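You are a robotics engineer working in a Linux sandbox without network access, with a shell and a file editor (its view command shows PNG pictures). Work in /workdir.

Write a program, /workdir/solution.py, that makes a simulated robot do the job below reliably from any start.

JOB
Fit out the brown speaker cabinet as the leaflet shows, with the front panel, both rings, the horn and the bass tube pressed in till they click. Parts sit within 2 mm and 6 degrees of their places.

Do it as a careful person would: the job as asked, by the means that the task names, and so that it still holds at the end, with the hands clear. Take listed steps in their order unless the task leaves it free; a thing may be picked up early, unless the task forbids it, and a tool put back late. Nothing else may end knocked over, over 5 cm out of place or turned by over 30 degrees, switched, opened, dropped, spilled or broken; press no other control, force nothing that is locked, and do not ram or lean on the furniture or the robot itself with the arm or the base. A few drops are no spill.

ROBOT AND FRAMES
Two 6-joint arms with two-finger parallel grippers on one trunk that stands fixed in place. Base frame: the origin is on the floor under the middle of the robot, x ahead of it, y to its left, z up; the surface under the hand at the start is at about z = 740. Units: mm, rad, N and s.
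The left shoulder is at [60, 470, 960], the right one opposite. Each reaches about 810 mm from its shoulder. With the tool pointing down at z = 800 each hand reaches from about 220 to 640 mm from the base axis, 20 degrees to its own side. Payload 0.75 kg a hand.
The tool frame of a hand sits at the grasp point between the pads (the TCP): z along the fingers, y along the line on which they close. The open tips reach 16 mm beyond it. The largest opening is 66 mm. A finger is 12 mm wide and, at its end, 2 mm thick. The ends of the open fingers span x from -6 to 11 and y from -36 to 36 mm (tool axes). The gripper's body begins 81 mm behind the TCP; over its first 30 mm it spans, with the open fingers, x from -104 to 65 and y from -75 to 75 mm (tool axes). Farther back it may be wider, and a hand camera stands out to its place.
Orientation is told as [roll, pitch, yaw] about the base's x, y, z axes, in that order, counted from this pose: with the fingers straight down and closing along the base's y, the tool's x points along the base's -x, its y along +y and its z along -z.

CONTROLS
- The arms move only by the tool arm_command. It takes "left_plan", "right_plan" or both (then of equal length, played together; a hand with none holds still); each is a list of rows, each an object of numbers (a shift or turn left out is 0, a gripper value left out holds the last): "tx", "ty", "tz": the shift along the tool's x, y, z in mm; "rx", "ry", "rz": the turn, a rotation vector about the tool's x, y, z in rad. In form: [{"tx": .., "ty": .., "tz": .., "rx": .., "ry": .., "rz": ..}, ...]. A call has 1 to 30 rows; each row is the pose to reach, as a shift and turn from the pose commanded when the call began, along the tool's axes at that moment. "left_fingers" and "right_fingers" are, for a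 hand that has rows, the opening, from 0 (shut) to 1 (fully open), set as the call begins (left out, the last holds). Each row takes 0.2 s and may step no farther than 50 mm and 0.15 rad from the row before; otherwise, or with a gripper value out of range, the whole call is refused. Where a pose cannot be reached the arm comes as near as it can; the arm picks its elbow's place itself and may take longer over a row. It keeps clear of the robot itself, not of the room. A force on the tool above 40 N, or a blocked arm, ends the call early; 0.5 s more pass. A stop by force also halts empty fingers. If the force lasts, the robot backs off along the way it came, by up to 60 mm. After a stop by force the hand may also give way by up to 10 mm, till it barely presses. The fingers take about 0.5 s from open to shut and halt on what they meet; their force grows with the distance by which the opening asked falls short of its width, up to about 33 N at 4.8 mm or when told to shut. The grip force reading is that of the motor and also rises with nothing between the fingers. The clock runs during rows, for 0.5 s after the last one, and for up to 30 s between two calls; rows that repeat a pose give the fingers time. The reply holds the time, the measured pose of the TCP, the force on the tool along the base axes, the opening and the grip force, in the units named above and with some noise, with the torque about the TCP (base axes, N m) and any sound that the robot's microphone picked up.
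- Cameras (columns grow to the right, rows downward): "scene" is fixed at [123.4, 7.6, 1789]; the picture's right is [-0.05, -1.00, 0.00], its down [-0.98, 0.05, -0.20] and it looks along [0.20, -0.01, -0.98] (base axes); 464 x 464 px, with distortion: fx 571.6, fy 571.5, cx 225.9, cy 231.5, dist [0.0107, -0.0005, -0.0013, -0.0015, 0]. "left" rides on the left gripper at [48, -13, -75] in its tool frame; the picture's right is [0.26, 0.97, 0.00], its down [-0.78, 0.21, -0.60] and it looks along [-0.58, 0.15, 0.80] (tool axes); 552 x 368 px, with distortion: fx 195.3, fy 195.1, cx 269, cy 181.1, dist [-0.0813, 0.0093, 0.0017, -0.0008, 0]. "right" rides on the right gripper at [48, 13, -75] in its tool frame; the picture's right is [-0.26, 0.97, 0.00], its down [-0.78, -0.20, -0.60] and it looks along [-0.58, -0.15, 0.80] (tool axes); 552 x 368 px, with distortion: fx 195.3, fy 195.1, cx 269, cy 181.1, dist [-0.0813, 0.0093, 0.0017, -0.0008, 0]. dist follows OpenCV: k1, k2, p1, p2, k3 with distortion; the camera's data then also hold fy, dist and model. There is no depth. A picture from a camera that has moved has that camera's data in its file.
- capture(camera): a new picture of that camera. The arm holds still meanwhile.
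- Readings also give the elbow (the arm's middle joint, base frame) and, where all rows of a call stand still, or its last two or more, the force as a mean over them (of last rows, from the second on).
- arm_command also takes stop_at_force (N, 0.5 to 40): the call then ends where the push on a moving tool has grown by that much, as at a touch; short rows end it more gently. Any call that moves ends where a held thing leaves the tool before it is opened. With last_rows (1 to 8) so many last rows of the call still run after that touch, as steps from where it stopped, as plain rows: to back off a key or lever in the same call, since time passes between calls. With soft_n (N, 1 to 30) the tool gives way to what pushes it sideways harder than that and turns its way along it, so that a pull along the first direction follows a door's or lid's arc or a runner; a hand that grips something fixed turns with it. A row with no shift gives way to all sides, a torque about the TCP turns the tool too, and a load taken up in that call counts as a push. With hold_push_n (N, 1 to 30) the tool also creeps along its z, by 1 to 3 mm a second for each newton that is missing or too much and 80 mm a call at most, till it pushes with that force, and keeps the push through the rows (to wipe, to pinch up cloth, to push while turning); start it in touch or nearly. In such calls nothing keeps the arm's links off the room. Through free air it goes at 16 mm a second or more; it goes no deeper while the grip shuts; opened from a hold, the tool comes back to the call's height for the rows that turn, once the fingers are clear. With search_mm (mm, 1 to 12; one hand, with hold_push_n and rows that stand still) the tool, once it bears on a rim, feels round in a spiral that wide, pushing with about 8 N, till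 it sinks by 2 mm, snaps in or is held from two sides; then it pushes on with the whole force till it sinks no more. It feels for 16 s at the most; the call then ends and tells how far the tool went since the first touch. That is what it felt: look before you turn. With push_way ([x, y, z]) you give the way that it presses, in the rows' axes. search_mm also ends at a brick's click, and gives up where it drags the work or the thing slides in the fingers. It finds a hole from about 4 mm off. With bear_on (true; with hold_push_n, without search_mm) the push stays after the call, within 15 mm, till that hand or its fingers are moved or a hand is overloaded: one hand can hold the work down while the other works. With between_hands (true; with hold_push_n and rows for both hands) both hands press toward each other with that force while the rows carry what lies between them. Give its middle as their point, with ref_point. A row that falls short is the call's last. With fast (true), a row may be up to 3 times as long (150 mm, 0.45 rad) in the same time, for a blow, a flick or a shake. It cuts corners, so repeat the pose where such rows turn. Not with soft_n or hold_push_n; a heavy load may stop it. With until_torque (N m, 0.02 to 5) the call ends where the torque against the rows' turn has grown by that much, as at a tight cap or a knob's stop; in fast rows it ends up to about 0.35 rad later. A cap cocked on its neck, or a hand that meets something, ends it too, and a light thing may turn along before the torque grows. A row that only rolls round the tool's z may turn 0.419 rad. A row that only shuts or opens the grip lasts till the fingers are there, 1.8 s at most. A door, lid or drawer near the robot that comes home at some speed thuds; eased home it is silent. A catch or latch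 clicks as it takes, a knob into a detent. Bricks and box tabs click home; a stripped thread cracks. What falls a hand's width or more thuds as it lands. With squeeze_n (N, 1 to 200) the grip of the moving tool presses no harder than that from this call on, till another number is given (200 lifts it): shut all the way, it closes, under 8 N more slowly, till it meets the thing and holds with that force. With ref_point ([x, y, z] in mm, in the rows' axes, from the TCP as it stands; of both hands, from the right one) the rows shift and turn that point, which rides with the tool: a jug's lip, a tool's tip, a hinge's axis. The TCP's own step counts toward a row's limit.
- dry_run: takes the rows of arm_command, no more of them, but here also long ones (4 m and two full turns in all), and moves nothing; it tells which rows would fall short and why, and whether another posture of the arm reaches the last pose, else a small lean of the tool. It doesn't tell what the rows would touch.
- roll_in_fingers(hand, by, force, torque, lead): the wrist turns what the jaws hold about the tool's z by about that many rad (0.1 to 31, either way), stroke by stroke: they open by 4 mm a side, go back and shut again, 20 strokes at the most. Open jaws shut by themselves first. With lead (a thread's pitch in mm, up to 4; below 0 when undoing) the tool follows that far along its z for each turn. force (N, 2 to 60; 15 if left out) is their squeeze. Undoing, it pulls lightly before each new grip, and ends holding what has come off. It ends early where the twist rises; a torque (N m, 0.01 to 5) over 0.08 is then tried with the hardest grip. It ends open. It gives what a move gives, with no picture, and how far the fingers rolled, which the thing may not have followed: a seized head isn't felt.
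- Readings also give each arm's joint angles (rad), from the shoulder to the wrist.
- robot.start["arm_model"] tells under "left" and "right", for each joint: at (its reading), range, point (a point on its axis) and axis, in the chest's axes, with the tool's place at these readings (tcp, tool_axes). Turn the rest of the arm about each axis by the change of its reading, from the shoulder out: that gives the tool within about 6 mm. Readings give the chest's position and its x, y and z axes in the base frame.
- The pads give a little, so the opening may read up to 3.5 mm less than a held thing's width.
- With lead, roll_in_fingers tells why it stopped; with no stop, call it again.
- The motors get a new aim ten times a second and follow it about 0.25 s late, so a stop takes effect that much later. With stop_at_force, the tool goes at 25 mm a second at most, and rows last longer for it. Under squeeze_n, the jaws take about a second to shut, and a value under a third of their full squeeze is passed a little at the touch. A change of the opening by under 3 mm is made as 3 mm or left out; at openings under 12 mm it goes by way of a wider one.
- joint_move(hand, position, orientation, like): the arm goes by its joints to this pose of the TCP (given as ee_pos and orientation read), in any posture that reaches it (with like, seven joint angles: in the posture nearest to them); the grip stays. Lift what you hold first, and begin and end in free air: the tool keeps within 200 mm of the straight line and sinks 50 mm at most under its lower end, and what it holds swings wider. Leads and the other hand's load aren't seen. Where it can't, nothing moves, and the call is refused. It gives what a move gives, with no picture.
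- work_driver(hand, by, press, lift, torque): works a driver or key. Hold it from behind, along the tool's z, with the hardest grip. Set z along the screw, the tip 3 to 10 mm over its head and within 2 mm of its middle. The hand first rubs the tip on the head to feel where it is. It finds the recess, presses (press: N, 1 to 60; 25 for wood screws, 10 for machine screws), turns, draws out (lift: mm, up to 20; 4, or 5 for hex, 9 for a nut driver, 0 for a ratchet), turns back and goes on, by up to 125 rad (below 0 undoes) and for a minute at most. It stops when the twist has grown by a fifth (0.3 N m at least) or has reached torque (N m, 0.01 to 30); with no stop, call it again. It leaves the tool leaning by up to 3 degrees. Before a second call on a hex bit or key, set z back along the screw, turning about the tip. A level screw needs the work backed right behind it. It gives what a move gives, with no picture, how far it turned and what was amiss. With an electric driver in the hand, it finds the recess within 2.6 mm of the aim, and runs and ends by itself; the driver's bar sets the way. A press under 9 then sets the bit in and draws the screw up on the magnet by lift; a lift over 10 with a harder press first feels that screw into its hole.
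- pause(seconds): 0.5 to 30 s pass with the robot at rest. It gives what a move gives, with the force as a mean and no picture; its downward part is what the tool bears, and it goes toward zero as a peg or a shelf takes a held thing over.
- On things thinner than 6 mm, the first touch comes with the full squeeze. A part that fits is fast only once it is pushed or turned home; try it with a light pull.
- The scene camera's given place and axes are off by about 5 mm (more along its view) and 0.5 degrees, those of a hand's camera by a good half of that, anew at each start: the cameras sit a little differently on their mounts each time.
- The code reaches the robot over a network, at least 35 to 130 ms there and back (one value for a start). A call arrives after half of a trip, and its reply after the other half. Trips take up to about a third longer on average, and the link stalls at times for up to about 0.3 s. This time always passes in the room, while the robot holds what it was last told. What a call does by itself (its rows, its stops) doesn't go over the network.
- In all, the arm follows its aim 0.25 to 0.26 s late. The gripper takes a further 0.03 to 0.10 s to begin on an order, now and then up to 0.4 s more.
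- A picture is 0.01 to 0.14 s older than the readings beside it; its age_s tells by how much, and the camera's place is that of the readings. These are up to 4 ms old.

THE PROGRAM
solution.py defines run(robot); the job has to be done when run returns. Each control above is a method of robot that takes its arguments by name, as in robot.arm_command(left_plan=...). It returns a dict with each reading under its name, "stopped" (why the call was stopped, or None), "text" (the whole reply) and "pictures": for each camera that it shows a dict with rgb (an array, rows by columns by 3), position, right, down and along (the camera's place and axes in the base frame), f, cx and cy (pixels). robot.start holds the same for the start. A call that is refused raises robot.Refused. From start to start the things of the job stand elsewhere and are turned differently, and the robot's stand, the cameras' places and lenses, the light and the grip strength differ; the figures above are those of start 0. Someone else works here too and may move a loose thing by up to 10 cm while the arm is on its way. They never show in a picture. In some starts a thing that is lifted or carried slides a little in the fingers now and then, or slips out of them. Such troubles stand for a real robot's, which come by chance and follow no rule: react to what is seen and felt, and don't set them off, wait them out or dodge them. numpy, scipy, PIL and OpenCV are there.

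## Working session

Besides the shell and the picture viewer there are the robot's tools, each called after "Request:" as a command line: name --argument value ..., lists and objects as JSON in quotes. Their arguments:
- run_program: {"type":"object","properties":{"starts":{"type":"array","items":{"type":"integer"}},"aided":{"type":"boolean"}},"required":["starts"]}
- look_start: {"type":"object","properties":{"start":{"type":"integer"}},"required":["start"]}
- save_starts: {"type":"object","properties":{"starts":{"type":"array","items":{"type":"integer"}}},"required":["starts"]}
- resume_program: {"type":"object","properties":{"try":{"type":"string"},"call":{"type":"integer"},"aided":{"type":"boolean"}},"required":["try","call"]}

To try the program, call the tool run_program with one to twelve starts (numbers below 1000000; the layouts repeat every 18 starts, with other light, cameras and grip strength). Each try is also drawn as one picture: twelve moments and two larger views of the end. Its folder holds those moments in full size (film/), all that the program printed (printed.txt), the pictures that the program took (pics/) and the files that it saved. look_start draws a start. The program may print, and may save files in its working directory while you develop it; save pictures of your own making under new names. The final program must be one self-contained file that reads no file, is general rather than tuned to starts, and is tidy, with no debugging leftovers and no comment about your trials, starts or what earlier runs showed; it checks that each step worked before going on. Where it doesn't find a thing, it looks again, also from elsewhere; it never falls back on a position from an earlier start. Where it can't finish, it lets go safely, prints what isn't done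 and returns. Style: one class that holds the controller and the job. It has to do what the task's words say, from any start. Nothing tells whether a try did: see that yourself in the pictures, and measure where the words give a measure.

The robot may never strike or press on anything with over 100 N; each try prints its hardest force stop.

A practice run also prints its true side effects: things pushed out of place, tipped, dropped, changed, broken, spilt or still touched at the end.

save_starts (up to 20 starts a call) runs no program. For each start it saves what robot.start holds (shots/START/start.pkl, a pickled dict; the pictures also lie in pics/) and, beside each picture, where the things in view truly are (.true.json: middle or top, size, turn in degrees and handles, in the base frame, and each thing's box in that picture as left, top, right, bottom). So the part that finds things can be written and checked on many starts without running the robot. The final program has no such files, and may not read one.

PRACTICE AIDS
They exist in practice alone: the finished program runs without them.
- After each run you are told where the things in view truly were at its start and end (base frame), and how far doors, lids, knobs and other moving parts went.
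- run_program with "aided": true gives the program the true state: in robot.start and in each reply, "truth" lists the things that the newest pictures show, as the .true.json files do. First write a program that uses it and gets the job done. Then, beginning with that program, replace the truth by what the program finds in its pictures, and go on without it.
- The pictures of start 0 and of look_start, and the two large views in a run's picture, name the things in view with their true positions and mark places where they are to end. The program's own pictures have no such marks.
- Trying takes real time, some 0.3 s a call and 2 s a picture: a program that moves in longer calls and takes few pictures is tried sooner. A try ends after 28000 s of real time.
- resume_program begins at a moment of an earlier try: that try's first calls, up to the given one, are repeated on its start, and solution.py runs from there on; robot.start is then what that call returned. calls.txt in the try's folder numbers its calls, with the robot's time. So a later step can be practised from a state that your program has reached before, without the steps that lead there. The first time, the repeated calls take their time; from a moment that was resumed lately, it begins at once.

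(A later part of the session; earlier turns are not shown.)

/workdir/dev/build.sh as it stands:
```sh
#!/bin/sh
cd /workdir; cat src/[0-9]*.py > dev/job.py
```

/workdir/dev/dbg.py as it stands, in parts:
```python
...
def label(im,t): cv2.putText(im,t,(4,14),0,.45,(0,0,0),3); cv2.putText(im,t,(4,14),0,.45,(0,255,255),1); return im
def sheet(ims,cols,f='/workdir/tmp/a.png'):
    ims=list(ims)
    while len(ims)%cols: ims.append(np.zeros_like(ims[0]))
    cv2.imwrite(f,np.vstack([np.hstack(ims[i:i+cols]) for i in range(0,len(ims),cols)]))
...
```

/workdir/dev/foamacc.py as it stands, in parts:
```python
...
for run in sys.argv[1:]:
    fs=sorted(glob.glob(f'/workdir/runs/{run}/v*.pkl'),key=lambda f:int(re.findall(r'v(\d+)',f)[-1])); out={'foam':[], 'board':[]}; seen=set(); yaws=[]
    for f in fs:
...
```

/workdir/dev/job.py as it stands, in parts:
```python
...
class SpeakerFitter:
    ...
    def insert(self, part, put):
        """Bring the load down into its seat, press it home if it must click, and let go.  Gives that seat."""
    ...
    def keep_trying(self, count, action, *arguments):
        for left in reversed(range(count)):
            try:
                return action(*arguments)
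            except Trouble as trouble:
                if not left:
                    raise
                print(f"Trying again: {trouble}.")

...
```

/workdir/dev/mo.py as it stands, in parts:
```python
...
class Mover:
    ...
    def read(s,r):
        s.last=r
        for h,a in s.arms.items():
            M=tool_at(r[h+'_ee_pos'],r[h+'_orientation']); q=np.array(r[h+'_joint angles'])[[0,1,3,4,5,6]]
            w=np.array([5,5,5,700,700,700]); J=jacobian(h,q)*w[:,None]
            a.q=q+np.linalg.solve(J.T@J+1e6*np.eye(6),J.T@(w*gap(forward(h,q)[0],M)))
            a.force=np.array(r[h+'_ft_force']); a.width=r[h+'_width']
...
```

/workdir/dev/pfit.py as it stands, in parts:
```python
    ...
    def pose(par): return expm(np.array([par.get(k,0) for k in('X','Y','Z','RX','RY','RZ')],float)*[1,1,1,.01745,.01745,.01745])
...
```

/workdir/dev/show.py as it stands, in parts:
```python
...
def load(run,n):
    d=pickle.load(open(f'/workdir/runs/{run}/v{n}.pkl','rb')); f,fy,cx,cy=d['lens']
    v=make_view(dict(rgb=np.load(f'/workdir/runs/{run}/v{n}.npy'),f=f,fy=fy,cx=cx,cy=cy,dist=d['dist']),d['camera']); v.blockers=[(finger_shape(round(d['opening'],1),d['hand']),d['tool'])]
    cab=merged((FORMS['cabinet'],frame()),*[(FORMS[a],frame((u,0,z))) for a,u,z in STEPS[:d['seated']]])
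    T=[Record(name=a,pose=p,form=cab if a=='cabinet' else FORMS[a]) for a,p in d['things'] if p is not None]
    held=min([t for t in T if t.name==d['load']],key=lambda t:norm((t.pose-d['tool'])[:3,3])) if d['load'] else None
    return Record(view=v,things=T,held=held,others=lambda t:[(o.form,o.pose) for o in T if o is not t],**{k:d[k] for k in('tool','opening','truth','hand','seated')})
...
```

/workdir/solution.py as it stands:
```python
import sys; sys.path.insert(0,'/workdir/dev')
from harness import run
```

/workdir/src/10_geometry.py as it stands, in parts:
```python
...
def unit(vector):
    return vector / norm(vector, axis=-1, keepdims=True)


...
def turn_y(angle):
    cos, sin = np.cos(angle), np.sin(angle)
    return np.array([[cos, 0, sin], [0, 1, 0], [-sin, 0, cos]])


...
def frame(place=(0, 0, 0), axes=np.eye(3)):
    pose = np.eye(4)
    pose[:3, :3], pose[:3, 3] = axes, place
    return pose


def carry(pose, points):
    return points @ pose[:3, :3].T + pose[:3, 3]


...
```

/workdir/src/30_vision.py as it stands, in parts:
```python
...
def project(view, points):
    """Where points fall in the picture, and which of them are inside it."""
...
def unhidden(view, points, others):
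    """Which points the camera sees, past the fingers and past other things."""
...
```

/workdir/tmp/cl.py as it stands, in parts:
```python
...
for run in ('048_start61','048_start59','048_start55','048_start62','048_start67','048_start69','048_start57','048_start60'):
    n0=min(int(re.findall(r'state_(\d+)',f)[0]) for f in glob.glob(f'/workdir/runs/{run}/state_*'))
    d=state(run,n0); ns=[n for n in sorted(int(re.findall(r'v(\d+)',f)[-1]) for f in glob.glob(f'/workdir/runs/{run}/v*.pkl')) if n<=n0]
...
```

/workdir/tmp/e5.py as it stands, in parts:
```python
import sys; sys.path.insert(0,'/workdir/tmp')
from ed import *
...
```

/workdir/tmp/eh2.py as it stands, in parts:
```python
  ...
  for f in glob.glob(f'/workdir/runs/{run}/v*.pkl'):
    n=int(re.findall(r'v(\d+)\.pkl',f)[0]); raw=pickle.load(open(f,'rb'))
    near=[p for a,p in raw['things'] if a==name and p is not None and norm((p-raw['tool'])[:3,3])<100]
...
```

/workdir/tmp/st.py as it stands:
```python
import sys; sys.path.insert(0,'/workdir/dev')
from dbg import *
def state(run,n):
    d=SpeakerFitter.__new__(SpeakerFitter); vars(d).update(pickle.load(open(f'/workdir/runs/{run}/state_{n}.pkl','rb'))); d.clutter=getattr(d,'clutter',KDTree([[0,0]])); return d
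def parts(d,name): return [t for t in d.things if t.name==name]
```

```bash
cd /workdir; R=$(ls runs | grep ^058); cd dev; python3 check.py $R; python3 foamacc.py $R 2>&1 | cut -c1-150; cd ..; for r in $R; do echo "$r snaps $(grep -c 'heard:.*\(snap\|click\)' runs/$r/log.txt) pops $(grep -c 'heard:.*pop' runs/$r/log.txt) push $(grep -c ' push' runs/$r/log.txt): $(grep 'Trying' runs/$r/log.txt | sed 's/Trying again: //' | tr '\n' ' ')"; done
```

```text
058_start162 br(1,0,0) br fo bo pa tw(0,1,0) wo(0,0,1) wo(-1,0,1) ho(0,1,0) ri ri tu(0,0,2)
058_start163 br(0,1,0) br(-1,0,0) fo(-1,0,0) bo(-1,0,0) pa tw(-1,1,0) wo(0,0,1) wo(0,-1,1) ho ri ri(-1,-1,0) tu(-1,0,2)
058_start164 br br fo(-1,0,0) bo pa tw(0,-1,0) wo(0,-1,1) wo(0,0,1) ho(0,-1,0) ri(0,-1,0) ri tu(0,-1,2)
058_start165 br(-1,1,0) br(0,1,0) fo(1,0,0) bo(0,1,0) pa tw wo(0,0,1) wo(0,0,1) ho ri ri tu(0,0,2)
058_start167 br(0,2,0) br fo(1,0,0) bo pa tw(0,1,0) wo(0,1,1) wo(0,-1,1) ho ri ri(0,-1,0) tu(0,0,2)
058_start169 br(0,1,0) br fo(1,0,0) bo(1,-1,0) pa tw(0,1,0) wo(1,0,1) wo(0,0,1) ho(0,1,0) ri ri tu(0,0,2)
058_start170 br(0,-1,0) br(-1,1,0) fo(-1,2,0) bo(-1,1,0) pa tw(-1,1,0) wo(-1,0,1) wo(-1,1,1) ho(0,1,0) ri ri(0,1,0) tu(0,0,2)
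058_start171 br(0,-1,0) br(0,-1,0) fo(-1,-1,0) bo(-1,0,0) pa tw wo(0,0,1) wo(0,0,1) ho ri(0,-1,0) ri(-1,-1,0) tu(0,0,2)
058_start173 br(-1,0,0) br(0,-1,0) fo(-1,0,0) bo(0,-1,0) pa tw(-1,-1,0) wo(0,0,1) wo(-1,0,1) ho ri ri tu(0,0,2)
058_start175 br br fo(-1,1,0) bo(-1,0,0) pa tw wo(0,-1,1) wo(0,0,1) ho ri ri tu(0,0,2)
058_start176 br(0,1,0) br(0,-1,0) fo bo pa tw(1,0,0) wo(0,0,1) wo(0,0,1) ho ri(0,1,0) ri tu(0,1,2)
058_start177 br(0,1,0) br fo(-1,1,0) bo(1,2,0) pa tw(1,1,0) wo(0,1,1) wo(0,1,1) ho ri(0,1,0) ri tu(0,0,2)
058_start162 foam n6 [-0.4 -0.5  0.5] board n5 [-0.2 -0.2  0. ] | seen 1 ['[-0.6 -0.2 0.2][-0.0 -0.0 0.2]']
058_start163 foam n7 [-0.5  0.1  0.3] board n4 [-0.2  0.   0.2] | seen 2 ['[-0.7 -0.1 1.2][0.0 0.5 0.7]']
058_start164 foam n2 [-0.6  0.7  1. ] board n1 [ 0.3 -0.1  0. ] | seen 3 ['[-0.8 0.3 0.3][-0.0 0.3 0.9]']
058_start165 foam n4 [1.4 0.2 0. ] board n3 [-0.  -0.3  0. ] | seen 4 ['[1.0 -0.1 0.5][0.0 -0.1 0.1]']
058_start167 foam n9 [0.3 0.4 0.9] board n7 [-0.2 -0.3  0. ] | seen 3 ['[0.5 0.4 -0.2][0.1 -0.6 1.2]']
058_start169 foam n5 [ 0.6 -0.6  0. ] board n2 [ 1.2 -0.7  0. ] | seen 3 ['[0.7 -0.7 -0.2][0.1 -0.1 0.4]']
058_start170 foam n4 [-0.5  0.8  0. ] board n3 [-0.7 -0.   0. ] | seen 4 ['[0.0 0.2 0.3][-0.0 0.1 0.2]']
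058_start171 foam n7 [-0.6 -0.7 -1. ] board n6 [ 0.1 -0.  -1. ] | seen 1 ['[-0.8 -0.3 0.1][-0.0 -0.0 -0.5]']
058_start173 foam n5 [-0.8  0.7  0. ] board n2 [ 0.3 -0.7  0. ] | seen 2 ['[-0.7 0.1 -0.3][0.1 -0.0 0.2]']
058_start175 foam n4 [-0.3  0.8  1. ] board n3 [-0.4  0.1  0. ] | seen 3 ['[-0.4 0.2 0.1][0.1 0.3 0.8]']
058_start176 foam n5 [ 0.3 -0.  -1. ] board n4 [0.  0.1 1.2] | seen 1 ['[0.4 -0.5 0.1][-0.1 -0.0 -0.9]']
058_start177 foam n4 [-0.8  1.1  0. ] board n3 [1.3 0.8 0. ] | seen 5 ['[-1.4 -0.2 1.0][-0.8 -0.7 -0.0]']
058_start162 snaps 5 pops 0 push 2: 
058_start163 snaps 5 pops 0 push 3: the foam has slid in the fingers. the foam has slid in the fingers. the panel has slid in the fingers. 
058_start164 snaps 5 pops 0 push 4: 
058_start165 snaps 5 pops 0 push 5: the panel has slid in the fingers. 
058_start167 snaps 5 pops 0 push 4: the board has slipped out of the fingers. 
058_start169 snaps 5 pops 0 push 4: 
058_start170 snaps 5 pops 0 push 6: the board wasn't where it had been seen. the board has slipped out of the fingers. the board has slid in the fingers. the board has slid in the fingers. 
058_start171 snaps 5 pops 0 push 3: the brace has slid in the fingers. the foam has slid in the fingers. the tweeter wasn't where it had been seen. the tweeter has slipped out of the fingers. the woofer has slipped out of the fingers. 
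058_start173 snaps 5 pops 0 push 4: the foam wasn't where it had been seen. 
058_start175 snaps 5 pops 0 push 5: the foam wasn't where it had been seen. the tweeter has slipped out of the fingers. 
058_start176 snaps 5 pops 0 push 3: the ring has slid in the fingers. the tube catches on its way in. 
058_start177 snaps 5 pops 0 push 6: the ring has slid in the fingers. 
```

```bash
cd /workdir; ls tmp/*.png | head -50 | tr '\n' ' '; ls pics start0/pics | head -30; cat > tmp/leaf.py <<'E'
import sys; sys.path.insert(0,'/workdir/tmp')
from st import *
from show import load
import re
run='058_start162'; d=state(run,sorted(int(re.findall(r'_(\d+)\.pkl',f)[0]) for f in glob.glob(f'/workdir/runs/{run}/state_*'))[0])
sheet_=d.leaflet.pose@frame(axes=turn_y(LEAFLET_LEAN)@[[0,0,-1],[0,1,0],[1,0,0]])
u,v=np.meshgrid(np.linspace(210,-210,1260),np.linspace(306,0,918)); P=carry(sheet_,np.stack([v,u,0*u],-1).reshape(-1,3))
acc=np.zeros((len(P),3)); w=np.zeros(len(P))
for f in sorted(glob.glob(f'/workdir/runs/{run}/v*.pkl'))[::2]:
    V=load(run,int(re.findall(r'v(\d+)\.pkl',f)[0])).view; px,ins=project(V,P); ins[::1]&=unhidden(V,P[::97],[]).repeat(97)[:len(P)]
    r=P-V.camera[:3,3]; q=ins*(np.abs(unit(r)@sheet_[:3,2])/norm(r,axis=1))
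    im=cv2.remap(V.image,px.reshape(918,1260,2).astype(np.float32),None,cv2.INTER_CUBIC).reshape(-1,3)
    b=q>w; acc[b]=im[b]; w[b]=q[b]
cv2.imwrite('/workdir/tmp/a.png',acc.reshape(918,1260,3)[...,::-1].clip(0,255).astype(np.uint8))
E
python3 tmp/leaf.py
```

```text
tmp/a.png tmp/b.png tmp/scenes0.png tmp/scenes1.png pics:

start0/pics:
000_left.json
000_left.png
000_right.json
000_right.png
000_scene.json
000_scene.png
```

View /workdir/tmp/a.png

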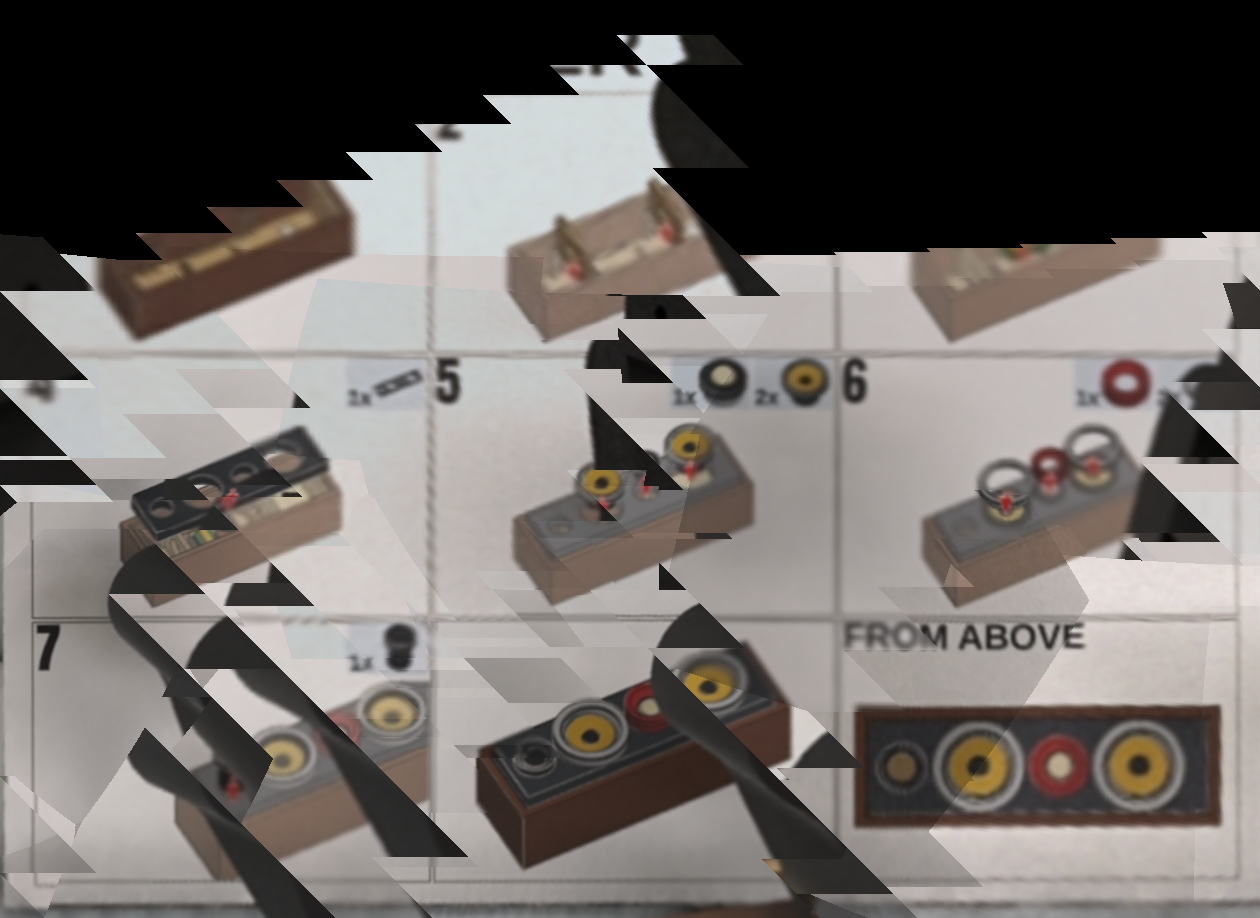

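```bash
cd /workdir; sh dev/build.sh; cp dev/job.py solution.py; cp dev/job.py dev/fallback2.py; python3 -c "import ast;ast.parse(open('solution.py').read())"; grep -n "open(\|import \|truth" solution.py
```

```text
11:import re
12:from functools import cache
13:from itertools import islice, product
14:from types import SimpleNamespace as Record
16:import cv2
17:import numpy as np
18:from numpy.linalg import inv, norm
19:from scipy.optimize import least_squares
20:from scipy.spatial import ConvexHull, KDTree
21:from scipy.spatial.transform import Rotation
```

Request:
run_program --starts '[300,301,302,303,304,305,306,307,308,309,310,311]'

```text
start 300: the program ran to its end; ended at 1211 s after 922 calls; force stops 0; side effects: none; picture: runs/059_start300/film.png
truly, at the start (base frame, mm): brown speaker cabinet middle [481.0, -108.0, 771.0], turned -88.0 degrees; green crossover board middle [402.0, 191.0, 751.0], turned -170.0 degrees; foam block middle [467.0, 162.0, 758.0], turned 171.0 degrees; cabinet brace middle [547.0, 88.0, 768.0], turned -87.0 degrees; cabinet brace middle [595.0, 90.0, 768.0], turned -87.0 degrees; woofer middle [457.0, -327.0, 756.0], turned -6.0 degrees; woofer middle [546.0, -290.0, 756.0], turned -149.0 degrees; tweeter middle [648.0, -357.0, 752.0], turned -68.0 degrees; grey front panel middle [518.0, -205.0, 748.0], turned -92.0 degrees; silver trim ring middle [391.0, -12.0, 745.0], turned -1.0 degrees; silver trim ring middle [489.0, 4.0, 745.0], turned -65.0 degrees; red tweeter horn middle [570.0, -15.0, 747.0], turned -77.0 degrees; black bass tube middle [407.0, 72.0, 754.0], turned -3.0 degrees; brace stand middle [571.0, 89.0, 748.0], turned -87.0 degrees; black heat sink middle [475.0, 295.0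, 758.0], turned -82.0 degrees; red fuse middle [410.0, 345.0, 756.0], turned -90.0 degrees
truly, at the end (base frame, mm): brown speaker cabinet middle [482.0, -107.0, 771.0], turned -88.0 degrees; woofer middle [445.0, -108.0, 804.0], turned 18.0 degrees; woofer middle [547.0, -105.0, 804.0], turned -124.0 degrees; tweeter middle [496.0, -106.0, 812.0], turned 47.0 degrees; grey front panel middle [482.0, -107.0, 804.0], turned -88.0 degrees; silver trim ring middle [445.0, -108.0, 817.0], turned -21.0 degrees; silver trim ring middle [547.0, -105.0, 817.0], turned -47.0 degrees; red tweeter horn middle [496.0, -106.0, 819.0], turned -61.0 degrees; black bass tube middle [396.0, -109.0, 798.0], turned 65.0 degrees; black keypad middle [518.0, -645.0, 783.0], turned -90.0 degrees; red front cover middle [545.0, -645.0, 780.0], turned -90.0 degrees; phone holder middle [545.0, -645.0, 762.0], turned -90.0 degrees; small phone screen middle [567.0, -645.0, 782.0], turned -90.0 degrees; corroded phone board middle [556.0, -540.0, 755.0], turned -90.0 degrees; blue board rest middle [555.0, -540.0, 746.0], turned -90.0 degrees; grey parts rest middle [530.0, -750.0, 746.0], turned -90.0 degrees
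Trying again: the brace has slid in the fingers.
Trying again: the tube has slid in the fingers.
Trying again: the tube catches on its way in.
Trying again: the tube catches on its way in.
The cabinet is fitted out.

start 301: the program ran to its end; ended at 1105 s after 801 calls; force stops 0; side effects: none; picture: runs/059_start301/film.png
truly, at the start (base frame, mm): brown speaker cabinet middle [455.0, -50.0, 771.0], turned -90.0 degrees; green crossover board middle [550.0, 223.0, 751.0], turned 34.0 degrees; foam block middle [454.0, 216.0, 758.0], turned 111.0 degrees; cabinet brace middle [511.0, 140.0, 768.0], turned -90.0 degrees; cabinet brace middle [559.0, 140.0, 768.0], turned -90.0 degrees; woofer middle [300.0, -293.0, 756.0], turned 43.0 degrees; woofer middle [516.0, -256.0, 756.0], turned 55.0 degrees; tweeter middle [388.0, -237.0, 752.0], turned -112.0 degrees; grey front panel middle [436.0, -150.0, 748.0], turned -81.0 degrees; silver trim ring middle [368.0, 49.0, 745.0], turned -113.0 degrees; silver trim ring middle [458.0, 68.0, 745.0], turned -1.0 degrees; red tweeter horn middle [549.0, 39.0, 747.0], turned -95.0 degrees; black bass tube middle [360.0, 136.0, 754.0], turned -10.0 degrees; brace stand middle [535.0, 140.0, 748.0], turned -90.0 degrees; speaker leaflet middle [651.0, -91.0, 887.0], turned -90.0 degrees; black heat sink middle [425.0, 345.0, 758.0], turned -82.0 degrees
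truly, at the end (base frame, mm): brown speaker cabinet middle [452.0, -53.0, 771.0], turned -89.0 degrees; woofer middle [416.0, -53.0, 804.0], turned 52.0 degrees; woofer middle [517.0, -51.0, 804.0], turned 114.0 degrees; tweeter middle [466.0, -53.0, 812.0], turned -101.0 degrees; grey front panel middle [452.0, -53.0, 804.0], turned -89.0 degrees; silver trim ring middle [415.0, -53.0, 817.0], turned -27.0 degrees; silver trim ring middle [517.0, -52.0, 817.0], turned 20.0 degrees; red tweeter horn middle [466.0, -53.0, 819.0], turned -88.0 degrees; black bass tube middle [366.0, -54.0, 798.0], turned 34.0 degrees; blue capacitor middle [355.0, 515.0, 756.0], turned -55.0 degrees; blue capacitor middle [355.0, 460.0, 756.0], turned -140.0 degrees; black keypad middle [468.0, -595.0, 783.0], turned -90.0 degrees; radio module middle [425.0, 490.0, 748.0], turned -96.0 degrees; mixer chassis middle [425.0, 680.0, 764.0], turned -90.0 degrees; red fuse middle [360.0, 395.0, 756.0], turned -90.0 degrees; red front cover middle [495.0, -595.0, 780.0], turned -90.0 degrees
Trying again: the foam wasn't where it had been seen.
The cabinet is fitted out.

start 302: the program ran to its end; ended at 1128 s after 790 calls; force stops 0; side effects: none; picture: runs/059_start302/film.png
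truly, at the start (base frame, mm): brown speaker cabinet middle [409.0, -88.0, 771.0], turned -93.0 degrees; green crossover board middle [287.0, 138.0, 751.0], turned 98.0 degrees; foam block middle [390.0, 232.0, 758.0], turned -94.0 degrees; cabinet brace middle [379.0, 131.0, 768.0], turned -109.0 degrees; cabinet brace middle [424.0, 115.0, 768.0], turned -109.0 degrees; woofer middle [305.0, -369.0, 756.0], turned 167.0 degrees; woofer middle [450.0, -343.0, 756.0], turned 180.0 degrees; tweeter middle [531.0, -300.0, 752.0], turned -58.0 degrees; grey front panel middle [408.0, -184.0, 748.0], turned -90.0 degrees; silver trim ring middle [289.0, 33.0, 745.0], turned -87.0 degrees; silver trim ring middle [384.0, 10.0, 745.0], turned -58.0 degrees; red tweeter horn middle [492.0, 2.0, 747.0], turned -77.0 degrees; black bass tube middle [529.0, 216.0, 754.0], turned 9.0 degrees; brace stand middle [401.0, 123.0, 748.0], turned -109.0 degrees; black heat sink middle [375.0, 295.0, 758.0], turned -82.0 degrees; red fuse middle [310.0, 345.0, 756.0], turned -90.0 degrees
truly, at the end (base frame, mm): brown speaker cabinet middle [409.0, -87.0, 771.0], turned -93.0 degrees; woofer middle [474.0, -91.0, 804.0], turned -170.0 degrees; woofer middle [372.0, -85.0, 804.0], turned -155.0 degrees; tweeter middle [423.0, -88.0, 812.0], turned 159.0 degrees; grey front panel middle [409.0, -87.0, 804.0], turned -93.0 degrees; silver trim ring middle [372.0, -85.0, 817.0], turned -130.0 degrees; silver trim ring middle [474.0, -90.0, 817.0], turned -19.0 degrees; red tweeter horn middle [423.0, -88.0, 819.0], turned -82.0 degrees; black bass tube middle [323.0, -82.0, 798.0], turned -103.0 degrees; black keypad middle [418.0, -645.0, 783.0], turned -90.0 degrees; red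 front cover middle [445.0, -645.0, 780.0], turned -90.0 degrees; small phone screen middle [467.0, -645.0, 782.0], turned -90.0 degrees; phone holder middle [445.0, -645.0, 762.0], turned -90.0 degrees; corroded phone board middle [456.0, -540.0, 755.0], turned -90.0 degrees; blue board rest middle [455.0, -540.0, 746.0], turned -90.0 degrees; orange scrap tray middle [445.0, -450.0, 751.0], turned -90.0 degrees
Trying again: the foam has slid in the fingers.
Trying again: the cabinet wasn't where it had been seen.
Trying again: the tweeter has slid in the fingers.
Trying again: the ring has slipped out of the fingers.
The cabinet is fitted out.

start 303: the program ran to its end; ended at 1120 s after 798 calls; force stops 0; side effects: none; picture: runs/059_start303/film.png
truly, at the start (base frame, mm): brown speaker cabinet middle [392.0, -105.0, 771.0], turned -92.0 degrees; green crossover board middle [578.0, 171.0, 751.0], turned 89.0 degrees; foam block middle [295.0, 109.0, 758.0], turned 169.0 degrees; cabinet brace middle [389.0, 101.0, 768.0], turned -75.0 degrees; cabinet brace middle [435.0, 114.0, 768.0], turned -75.0 degrees; woofer middle [300.0, -380.0, 756.0], turned 51.0 degrees; woofer middle [408.0, -325.0, 756.0], turned 112.0 degrees; tweeter middle [568.0, -374.0, 752.0], turned 131.0 degrees; grey front panel middle [382.0, -219.0, 748.0], turned -81.0 degrees; silver trim ring middle [307.0, -8.0, 745.0], turned -107.0 degrees; silver trim ring middle [393.0, -10.0, 745.0], turned -78.0 degrees; red tweeter horn middle [465.0, 34.0, 747.0], turned -177.0 degrees; black bass tube middle [457.0, 185.0, 754.0], turned 70.0 degrees; brace stand middle [412.0, 108.0, 748.0], turned -75.0 degrees; black heat sink middle [375.0, 295.0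, 758.0], turned -82.0 degrees; speaker leaflet middle [616.0, -99.0, 887.0], turned -86.0 degrees
truly, at the end (base frame, mm): brown speaker cabinet middle [393.0, -104.0, 771.0], turned -92.0 degrees; woofer middle [458.0, -106.0, 804.0], turned 31.0 degrees; woofer middle [356.0, -103.0, 804.0], turned 132.0 degrees; tweeter middle [407.0, -105.0, 812.0], turned 51.0 degrees; grey front panel middle [393.0, -104.0, 804.0], turned -92.0 degrees; silver trim ring middle [356.0, -103.0, 817.0], turned -157.0 degrees; silver trim ring middle [458.0, -107.0, 817.0], turned 15.0 degrees; red tweeter horn middle [407.0, -105.0, 819.0], turned 159.0 degrees; black bass tube middle [307.0, -101.0, 798.0], turned -76.0 degrees; black keypad middle [418.0, -645.0, 783.0], turned -90.0 degrees; red front cover middle [445.0, -645.0, 780.0], turned -90.0 degrees; small phone screen middle [467.0, -645.0, 782.0], turned -90.0 degrees; phone holder middle [445.0, -645.0, 762.0], turned -90.0 degrees; corroded phone board middle [456.0, -540.0, 755.0], turned -90.0 degrees; blue board rest middle [455.0, -540.0, 746.0], turned -90.0 degrees; orange scrap tray middle [445.0, -450.0, 751.0], turned -90.0 degrees
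Trying again: the tweeter has slipped out of the fingers.
Trying again: the fingers missed the woofer.
Trying again: the woofer wasn't where it had been seen.
The cabinet is fitted out.

start 304: the program ran to its end; ended at 1165 s after 781 calls; force stops 0; side effects: none; picture: runs/059_start304/film.png
truly, at the start (base frame, mm): brown speaker cabinet middle [479.0, -50.0, 771.0], turned -86.0 degrees; green crossover board middle [566.0, 266.0, 751.0], turned -50.0 degrees; foam block middle [436.0, 124.0, 758.0], turned 176.0 degrees; cabinet brace middle [511.0, 172.0, 768.0], turned -125.0 degrees; cabinet brace middle [550.0, 144.0, 768.0], turned -125.0 degrees; woofer middle [353.0, -336.0, 756.0], turned -159.0 degrees; woofer middle [642.0, -304.0, 756.0], turned 175.0 degrees; tweeter middle [507.0, -309.0, 752.0], turned 138.0 degrees; grey front panel middle [429.0, -186.0, 748.0], turned -115.0 degrees; silver trim ring middle [354.0, 66.0, 745.0], turned -69.0 degrees; silver trim ring middle [448.0, 45.0, 745.0], turned -89.0 degrees; red tweeter horn middle [530.0, 45.0, 747.0], turned 125.0 degrees; black bass tube middle [416.0, 217.0, 754.0], turned 38.0 degrees; black heat sink middle [425.0, 345.0, 758.0], turned -82.0 degrees; brace stand middle [530.0, 158.0, 748.0], turned -125.0 degrees; red fuse middle [360.0, 395.0, 756.0], turned -90.0 degrees
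truly, at the end (base frame, mm): brown speaker cabinet middle [480.0, -49.0, 771.0], turned -87.0 degrees; woofer middle [443.0, -51.0, 804.0], turned -131.0 degrees; woofer middle [545.0, -45.0, 804.0], turned -145.0 degrees; tweeter middle [494.0, -48.0, 812.0], turned 124.0 degrees; grey front panel middle [480.0, -49.0, 804.0], turned -87.0 degrees; silver trim ring middle [443.0, -51.0, 817.0], turned -82.0 degrees; silver trim ring middle [544.0, -45.0, 817.0], turned -70.0 degrees; red tweeter horn middle [494.0, -48.0, 819.0], turned 136.0 degrees; black bass tube middle [394.0, -54.0, 798.0], turned 64.0 degrees; blue capacitor middle [355.0, 515.0, 756.0], turned -55.0 degrees; black keypad middle [468.0, -595.0, 783.0], turned -90.0 degrees; blue capacitor middle [355.0, 460.0, 756.0], turned -140.0 degrees; mixer chassis middle [425.0, 680.0, 764.0], turned -90.0 degrees; red front cover middle [495.0, -595.0, 780.0], turned -90.0 degrees; radio module middle [425.0, 490.0, 748.0], turned -96.0 degrees; red fuse middle [360.0, 395.0, 756.0], turned -90.0 degrees
Trying again: the left arm was stopped on its way.
The cabinet is fitted out.

start 305: the program ran to its end; ended at 922 s after 695 calls; force stops 0; side effects: none; picture: runs/059_start305/film.png
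truly, at the start (base frame, mm): brown speaker cabinet middle [378.0, -92.0, 771.0], turned -85.0 degrees; green crossover board middle [352.0, 93.0, 751.0], turned 63.0 degrees; foam block middle [317.0, 176.0, 758.0], turned -72.0 degrees; cabinet brace middle [450.0, 79.0, 768.0], turned -83.0 degrees; cabinet brace middle [498.0, 85.0, 768.0], turned -83.0 degrees; woofer middle [522.0, -320.0, 756.0], turned -86.0 degrees; woofer middle [387.0, -332.0, 756.0], turned -120.0 degrees; tweeter middle [296.0, -323.0, 752.0], turned -39.0 degrees; grey front panel middle [380.0, -234.0, 748.0], turned -97.0 degrees; silver trim ring middle [303.0, 20.0, 745.0], turned -86.0 degrees; silver trim ring middle [384.0, 15.0, 745.0], turned -80.0 degrees; red tweeter horn middle [474.0, 6.0, 747.0], turned -115.0 degrees; black bass tube middle [404.0, 211.0, 754.0], turned -26.0 degrees; black heat sink middle [375.0, 295.0, 758.0], turned -82.0 degrees; brace stand middle [474.0, 82.0, 748.0], turned -83.0 degrees; red fuse middle [310.0, 345.0, 756.0], turned -90.0 degrees
truly, at the end (base frame, mm): brown speaker cabinet middle [377.0, -95.0, 771.0], turned -85.0 degrees; woofer middle [442.0, -90.0, 804.0], turned -113.0 degrees; woofer middle [340.0, -99.0, 804.0], turned -95.0 degrees; tweeter middle [391.0, -94.0, 812.0], turned -22.0 degrees; grey front panel middle [377.0, -95.0, 804.0], turned -85.0 degrees; silver trim ring middle [340.0, -99.0, 817.0], turned -123.0 degrees; silver trim ring middle [442.0, -90.0, 817.0], turned -97.0 degrees; red tweeter horn middle [391.0, -94.0, 819.0], turned 47.0 degrees; black bass tube middle [292.0, -103.0, 798.0], turned -95.0 degrees; black keypad middle [418.0, -645.0, 783.0], turned -90.0 degrees; red front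 cover middle [445.0, -645.0, 780.0], turned -90.0 degrees; small phone screen middle [467.0, -645.0, 782.0], turned -90.0 degrees; blue capacitor middle [305.0, 410.0, 756.0], turned -140.0 degrees; phone holder middle [445.0, -645.0, 762.0], turned -90.0 degrees; radio module middle [375.0, 440.0, 748.0], turned -96.0 degrees; corroded phone board middle [456.0, -540.0, 755.0], turned -90.0 degrees
Trying again: the board has slid in the fingers.
Trying again: the fingers don't get down beside the horn.
The cabinet is fitted out.

start 306: the program ran to its end; ended at 888 s after 632 calls; force stops 0; side effects: none; picture: runs/059_start306/film.png
truly, at the start (base frame, mm): brown speaker cabinet middle [386.0, 8.0, 771.0], turned -84.0 degrees; green crossover board middle [288.0, 217.0, 751.0], turned -8.0 degrees; foam block middle [556.0, 309.0, 758.0], turned 2.0 degrees; cabinet brace middle [467.0, 205.0, 768.0], turned -94.0 degrees; cabinet brace middle [515.0, 202.0, 768.0], turned -94.0 degrees; woofer middle [290.0, -226.0, 756.0], turned -108.0 degrees; woofer middle [402.0, -222.0, 756.0], turned 99.0 degrees; tweeter middle [311.0, -343.0, 752.0], turned -127.0 degrees; grey front panel middle [386.0, -129.0, 748.0], turned -94.0 degrees; silver trim ring middle [305.0, 117.0, 745.0], turned -148.0 degrees; silver trim ring middle [397.0, 106.0, 745.0], turned -86.0 degrees; red tweeter horn middle [471.0, 109.0, 747.0], turned -95.0 degrees; black bass tube middle [380.0, 209.0, 754.0], turned 141.0 degrees; brace stand middle [491.0, 204.0, 748.0], turned -94.0 degrees; black heat sink middle [375.0, 395.0, 758.0], turned -82.0 degrees; speaker leaflet middle [620.0, 26.0, 887.0], turned -93.0 degrees
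truly, at the end (base frame, mm): brown speaker cabinet middle [386.0, 11.0, 771.0], turned -84.0 degrees; woofer middle [450.0, 18.0, 804.0], turned -12.0 degrees; woofer middle [349.0, 7.0, 804.0], turned 149.0 degrees; grey front panel middle [386.0, 11.0, 804.0], turned -84.0 degrees; silver trim ring middle [349.0, 7.0, 817.0], turned -124.0 degrees; silver trim ring middle [450.0, 18.0, 817.0], turned -52.0 degrees; red tweeter horn middle [400.0, 12.0, 819.0], turned -51.0 degrees; black bass tube middle [300.0, 2.0, 798.0], turned -75.0 degrees; black keypad middle [418.0, -545.0, 783.0], turned -90.0 degrees; red fuse middle [310.0, 445.0, 756.0], turned -90.0 degrees; red front cover middle [445.0, -545.0, 780.0], turned -90.0 degrees; fuse stand middle [310.0, 445.0, 746.0], turned -90.0 degrees; small phone screen middle [467.0, -545.0, 782.0], turned -90.0 degrees; large volume knob middle [380.0, 465.0, 748.0], turned -90.0 degrees; phone holder middle [445.0, -545.0, 762.0], turned -90.0 degrees; grey parts rest middle [430.0, -650.0, 746.0], turned -90.0 degrees
Trying again: the woofer wasn't where it had been seen.
The cabinet is fitted out.

start 307: the program ran to its end; ended at 1097 s after 787 calls; force stops 0; side effects: none; picture: runs/059_start307/film.png
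truly, at the start (base frame, mm): brown speaker cabinet middle [404.0, -158.0, 771.0], turned -94.0 degrees; green crossover board middle [326.0, 110.0, 751.0], turned -36.0 degrees; foam block middle [403.0, 51.0, 758.0], turned -66.0 degrees; cabinet brace middle [461.0, 40.0, 768.0], turned -90.0 degrees; cabinet brace middle [509.0, 40.0, 768.0], turned -90.0 degrees; woofer middle [320.0, -409.0, 756.0], turned 57.0 degrees; woofer middle [414.0, -375.0, 756.0], turned 90.0 degrees; tweeter middle [582.0, -308.0, 752.0], turned -97.0 degrees; grey front panel middle [390.0, -273.0, 748.0], turned -87.0 degrees; silver trim ring middle [329.0, -50.0, 745.0], turned -95.0 degrees; silver trim ring middle [414.0, -40.0, 745.0], turned -84.0 degrees; red tweeter horn middle [497.0, -71.0, 747.0], turned -87.0 degrees; black bass tube middle [488.0, 127.0, 754.0], turned 176.0 degrees; brace stand middle [485.0, 40.0, 748.0], turned -90.0 degrees; speaker leaflet middle [604.0, -49.0, 887.0], turned -90.0 degrees; black heat sink middle [375.0, 245.0, 758.0], turned -82.0 degrees
truly, at the end (base frame, mm): brown speaker cabinet middle [405.0, -157.0, 771.0], turned -94.0 degrees; woofer middle [368.0, -155.0, 804.0], turned 115.0 degrees; grey front panel middle [405.0, -157.0, 804.0], turned -94.0 degrees; silver trim ring middle [368.0, -155.0, 817.0], turned -140.0 degrees; silver trim ring middle [470.0, -162.0, 817.0], turned -104.0 degrees; red tweeter horn middle [419.0, -158.0, 819.0], turned 157.0 degrees; black bass tube middle [319.0, -152.0, 798.0], turned 67.0 degrees; black keypad middle [418.0, -695.0, 783.0], turned -90.0 degrees; red front cover middle [445.0, -695.0, 780.0], turned -90.0 degrees; corroded phone board middle [456.0, -590.0,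 755.0], turned -90.0 degrees; blue board rest middle [455.0, -590.0, 746.0], turned -90.0 degrees; small phone screen middle [467.0, -695.0, 782.0], turned -90.0 degrees; orange scrap tray middle [445.0, -500.0, 751.0], turned -90.0 degrees; phone holder middle [445.0, -695.0, 762.0], turned -90.0 degrees; grey parts rest middle [430.0, -800.0, 746.0], turned -90.0 degrees; phone leaflet middle [630.0, -695.0, 887.0], turned -90.0 degrees
Trying again: the foam has slid in the fingers.
The cabinet is fitted out.

start 308: the program ran to its end; ended at 1003 s after 699 calls; force stops 0; side effects: none; picture: runs/059_start308/film.png
truly, at the start (base frame, mm): brown speaker cabinet middle [401.0, -48.0, 771.0], turned -91.0 degrees; green crossover board middle [348.0, 176.0, 751.0], turned -110.0 degrees; foam block middle [361.0, 248.0, 758.0], turned 1.0 degrees; cabinet brace middle [459.0, 137.0, 768.0], turned -101.0 degrees; cabinet brace middle [506.0, 128.0, 768.0], turned -101.0 degrees; woofer middle [281.0, -343.0, 756.0], turned -43.0 degrees; woofer middle [500.0, -309.0, 756.0], turned 167.0 degrees; tweeter middle [333.0, -252.0, 752.0], turned -8.0 degrees; grey front panel middle [416.0, -151.0, 748.0], turned -82.0 degrees; silver trim ring middle [299.0, 86.0, 745.0], turned -78.0 degrees; silver trim ring middle [391.0, 53.0, 745.0], turned -92.0 degrees; red tweeter horn middle [465.0, 41.0, 747.0], turned 95.0 degrees; black bass tube middle [464.0, 276.0, 754.0], turned -49.0 degrees; speaker leaflet middle [622.0, -64.0, 887.0], turned -93.0 degrees; brace stand middle [483.0, 132.0, 748.0], turned -101.0 degrees; black heat sink middle [375.0, 345.0, 758.0], turned -82.0 degrees
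truly, at the end (base frame, mm): brown speaker cabinet middle [401.0, -48.0, 771.0], turned -91.0 degrees; woofer middle [465.0, -49.0, 804.0], turned 77.0 degrees; woofer middle [364.0, -47.0, 804.0], turned -143.0 degrees; tweeter middle [415.0, -49.0, 812.0], turned 0.0 degrees; grey front panel middle [401.0, -48.0, 804.0], turned -91.0 degrees; silver trim ring middle [364.0, -47.0, 817.0], turned -99.0 degrees; silver trim ring middle [466.0, -50.0, 817.0], turned -167.0 degrees; red tweeter horn middle [415.0, -48.0, 819.0], turned 111.0 degrees; black bass tube middle [315.0, -46.0, 798.0], turned -62.0 degrees; black keypad middle [418.0, -595.0, 783.0], turned -90.0 degrees; blue capacitor middle [305.0, 460.0, 756.0], turned -140.0 degrees; red front cover middle [445.0, -595.0, 780.0], turned -90.0 degrees; radio module middle [375.0, 490.0, 748.0], turned -96.0 degrees; small phone screen middle [467.0, -595.0, 782.0], turned -90.0 degrees; phone holder middle [445.0, -595.0, 762.0], turned -90.0 degrees; red fuse middle [310.0, 395.0, 756.0], turned -90.0 degrees
Trying again: the panel wasn't where it had been seen.
The cabinet is fitted out.

start 309: the program ran to its end; ended at 1074 s after 785 calls; force stops 0; side effects: none; picture: runs/059_start309/film.png
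truly, at the start (base frame, mm): brown speaker cabinet middle [427.0, -9.0, 771.0], turned -91.0 degrees; green crossover board middle [363.0, 205.0, 751.0], turned -172.0 degrees; foam block middle [299.0, 267.0, 758.0], turned -96.0 degrees; cabinet brace middle [485.0, 229.0, 768.0], turned -82.0 degrees; cabinet brace middle [532.0, 236.0, 768.0], turned -82.0 degrees; woofer middle [380.0, -250.0, 756.0], turned 68.0 degrees; woofer middle [495.0, -265.0, 756.0], turned 95.0 degrees; tweeter middle [289.0, -254.0, 752.0], turned -166.0 degrees; grey front panel middle [395.0, -135.0, 748.0], turned -78.0 degrees; silver trim ring middle [295.0, 81.0, 745.0], turned -98.0 degrees; silver trim ring middle [390.0, 122.0, 745.0], turned -101.0 degrees; red tweeter horn middle [468.0, 134.0, 747.0], turned -111.0 degrees; black bass tube middle [294.0, 178.0, 754.0], turned 102.0 degrees; brace stand middle [508.0, 232.0, 748.0], turned -82.0 degrees; speaker leaflet middle [631.0, 30.0, 887.0], turned -90.0 degrees; orange scrap tray middle [445.0, -350.0, 751.0], turned -90.0 degrees
truly, at the end (base frame, mm): brown speaker cabinet middle [426.0, -4.0, 771.0], turned -91.0 degrees; woofer middle [491.0, -5.0, 804.0], turned 167.0 degrees; woofer middle [389.0, -4.0, 804.0], turned 97.0 degrees; tweeter middle [441.0, -4.0, 812.0], turned -73.0 degrees; grey front panel middle [426.0, -4.0, 804.0], turned -91.0 degrees; silver trim ring middle [491.0, -5.0, 817.0], turned -7.0 degrees; silver trim ring middle [389.0, -4.0, 817.0], turned -93.0 degrees; red tweeter horn middle [440.0, -4.0, 819.0], turned -103.0 degrees; black bass tube middle [340.0, -3.0, 798.0], turned 126.0 degrees; blue capacitor middle [305.0, 565.0, 756.0], turned -55.0 degrees; blue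 capacitor middle [305.0, 510.0, 756.0], turned -140.0 degrees; black keypad middle [418.0, -545.0, 783.0], turned -90.0 degrees; radio module middle [375.0, 540.0, 748.0], turned -96.0 degrees; red front cover middle [445.0, -545.0, 780.0], turned -90.0 degrees; red fuse middle [310.0, 445.0, 756.0], turned -90.0 degrees; small phone screen middle [467.0, -545.0, 782.0], turned -90.0 degrees
Trying again: the brace has slid in the fingers.
Trying again: the board has slid in the fingers.
The cabinet is fitted out.

start 310: the program ran to its end; ended at 1124 s after 755 calls; force stops 0; side effects: none; picture: runs/059_start310/film.png
truly, at the start (base frame, mm): brown speaker cabinet middle [408.0, -143.0, 771.0], turned -93.0 degrees; green crossover board middle [298.0, 31.0, 751.0], turned -49.0 degrees; foam block middle [535.0, 155.0, 758.0], turned -144.0 degrees; cabinet brace middle [477.0, 61.0, 768.0], turned -99.0 degrees; cabinet brace middle [524.0, 53.0, 768.0], turned -99.0 degrees; woofer middle [293.0, -349.0, 756.0], turned 70.0 degrees; woofer middle [519.0, -353.0, 756.0], turned -142.0 degrees; tweeter middle [326.0, -419.0, 752.0], turned 106.0 degrees; grey front panel middle [429.0, -266.0, 748.0], turned -88.0 degrees; silver trim ring middle [322.0, -45.0, 745.0], turned -94.0 degrees; silver trim ring middle [421.0, -33.0, 745.0], turned 65.0 degrees; red tweeter horn middle [518.0, -40.0, 747.0], turned 96.0 degrees; black bass tube middle [395.0, 80.0, 754.0], turned -109.0 degrees; orange scrap tray middle [445.0, -500.0, 751.0], turned -90.0 degrees; black heat sink middle [375.0, 245.0, 758.0], turned -82.0 degrees; speaker leaflet middle [631.0, -120.0, 887.0], turned -90.0 degrees
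truly, at the end (base frame, mm): brown speaker cabinet middle [409.0, -143.0, 771.0], turned -93.0 degrees; woofer middle [372.0, -141.0, 804.0], turned 79.0 degrees; woofer middle [473.0, -146.0, 804.0], turned -84.0 degrees; tweeter middle [422.0, -144.0, 812.0], turned 135.0 degrees; grey front panel middle [409.0, -143.0, 804.0], turned -93.0 degrees; silver trim ring middle [372.0, -141.0, 817.0], turned -141.0 degrees; silver trim ring middle [473.0, -146.0, 817.0], turned 34.0 degrees; red tweeter horn middle [423.0, -143.0, 819.0], turned -90.0 degrees; black bass tube middle [323.0, -139.0, 798.0], turned -54.0 degrees; black keypad middle [418.0, -695.0, 783.0], turned -90.0 degrees; red front cover middle [445.0, -695.0, 780.0], turned -90.0 degrees; corroded phone board middle [456.0, -590.0, 755.0], turned -90.0 degrees; small phone screen middle [467.0, -695.0, 782.0], turned -90.0 degrees; blue board rest middle [455.0, -590.0, 746.0], turned -90.0 degrees; orange scrap tray middle [445.0, -500.0, 751.0], turned -90.0 degrees; phone holder middle [445.0, -695.0, 762.0], turned -90.0 degrees
Trying again: the foam wasn't where it had been seen.
Trying again: the woofer has slipped out of the fingers.
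Trying again: the tube has slid in the fingers.
The cabinet is fitted out.

start 311: the program ran to its end; ended at 1214 s after 823 calls; force stops 0; side effects: none; picture: runs/059_start311/film.png
truly, at the start (base frame, mm): brown speaker cabinet middle [520.0, -61.0, 771.0], turned -95.0 degrees; green crossover board middle [431.0, 137.0, 751.0], turned -65.0 degrees; foam block middle [496.0, 159.0, 758.0], turned 84.0 degrees; cabinet brace middle [559.0, 180.0, 768.0], turned -84.0 degrees; cabinet brace middle [607.0, 185.0, 768.0], turned -84.0 degrees; woofer middle [482.0, -297.0, 756.0], turned 69.0 degrees; woofer middle [583.0, -282.0, 756.0], turned 60.0 degrees; tweeter middle [403.0, -277.0, 752.0], turned 99.0 degrees; grey front panel middle [535.0, -192.0, 748.0], turned -92.0 degrees; silver trim ring middle [402.0, 49.0, 745.0], turned -15.0 degrees; silver trim ring middle [487.0, 63.0, 745.0], turned -91.0 degrees; red tweeter horn middle [572.0, 45.0, 747.0], turned 48.0 degrees; black bass tube middle [395.0, 274.0, 754.0], turned -135.0 degrees; black heat sink middle [475.0, 345.0, 758.0], turned -82.0 degrees; red fuse middle [410.0, 395.0, 756.0], turned -90.0 degrees; fuse stand middle [410.0, 395.0, 746.0], turned -90.0 degrees
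truly, at the end (base frame, mm): brown speaker cabinet middle [521.0, -59.0, 771.0], turned -94.0 degrees; woofer middle [484.0, -56.0, 804.0], turned 100.0 degrees; woofer middle [586.0, -64.0, 804.0], turned 126.0 degrees; tweeter middle [535.0, -60.0, 812.0], turned 33.0 degrees; grey front panel middle [521.0, -59.0, 804.0], turned -94.0 degrees; silver trim ring middle [483.0, -57.0, 817.0], turned -38.0 degrees; silver trim ring middle [586.0, -64.0, 817.0], turned -95.0 degrees; red tweeter horn middle [535.0, -60.0, 819.0], turned 73.0 degrees; black bass tube middle [435.0, -53.0, 798.0], turned 63.0 degrees; black keypad middle [518.0, -595.0, 783.0], turned -90.0 degrees; red front cover middle [545.0, -595.0, 780.0], turned -90.0 degrees; small phone screen middle [567.0, -595.0, 782.0], turned -90.0 degrees; phone holder middle [545.0, -595.0, 762.0], turned -90.0 degrees; grey parts rest middle [530.0, -700.0, 746.0], turned -90.0 degrees; corroded phone board middle [556.0, -490.0, 755.0], turned -90.0 degrees; blue board rest middle [555.0, -490.0, 746.0], turned -90.0 degrees
Trying again: the foam wasn't where it had been seen.
The cabinet is fitted out.
```

```bash
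cd /workdir; ls runs/059_start306 runs/059_start306/film; ls runs/059_start306/pics | tail -6; head -5 runs/059_start304/calls.txt | cut -c1-250; grep -n -i "stop\|reach\|block" runs/059_start304/calls.txt | cut -c1-250 | head; cat runs/059_start306/pics/$(ls runs/059_start306/pics | grep json | tail -1) | cut -c1-700
```

```text
runs/059_start306:
calls.txt
film
film.png
pics
printed.txt
solution.py

runs/059_start306/film:
00_0s.png
01_33s.png
02_66s.png
03_114s.png
04_174s.png
05_217s.png
06_269s.png
07_338s.png
08_416s.png
09_579s.png
10_717s.png
11_888s.png
636_left.json
636_left.png
654_left.json
654_left.png
662_right.json
662_right.png
1 1.0 s joint_move
2 1.8 s joint_move
3 6.9 s arm_command
4 8.5 s arm_command
5 10.8 s arm_command
{"position": [253.8, -6.1, 934.2], "right": [-0.1169, 0.9931, 0.0109], "down": [0.8223, 0.0906, 0.5618], "along": [0.5569, 0.0746, -0.8272], "f": 195.3, "cx": 269.0, "cy": 181.1, "fy": 195.1, "dist": [-0.0813, 0.0093, 0.0017, -0.0008, 0], "model": "radial", "age_s": 0.045}
```

```bash
cd /workdir; python3 - <<'E'
import cv2,numpy as np,glob
ims=[]
for s in range(300,312):
    f=sorted(glob.glob(f'runs/059_start{s}/film/*.png'))[-1]; im=cv2.imread(f)
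    hsv=cv2.cvtColor(im,cv2.COLOR_BGR2HSV); 
    if s==300: print(im.shape)
    # red horn locates the cabinet
    b,g,r=[im[...,k].astype(float) for k in range(3)]; y=((r>120)&(g>100)&(b<0.55*g)).astype(np.float32); h,w=y.shape; y[:int(h*.36)]=0
    yy=cv2.GaussianBlur(y,(0,0),w/40); cy,cx=np.unravel_index(yy.argmax(),yy.shape); R=int(w*.17)
    c=cv2.getRectSubPix(im,(2*R,2*R),(float(cx),float(cy))); c=cv2.resize(c,(300,300),interpolation=cv2.INTER_CUBIC); cv2.putText(c,str(s),(4,16),0,.6,(0,255,255),2); ims.append(c)
cv2.imwrite('tmp/a.png',np.vstack([np.hstack(ims[i:i+4]) for i in (0,4,8)]))
E
ls runs/059_start306/pics | wc -l; wc -l runs/059_start304/calls.txt; awk '{print $4}' runs/059_start304/calls.txt | sort | uniq -c; grep -n joint_move runs/059_start304/calls.txt
```

```text
(400, 640, 3)
212
781 runs/059_start304/calls.txt
    655 arm_command
    123 capture
      3 joint_move
1:1 1.0 s joint_move
2:2 1.8 s joint_move
717:717 1067.8 s joint_move
```

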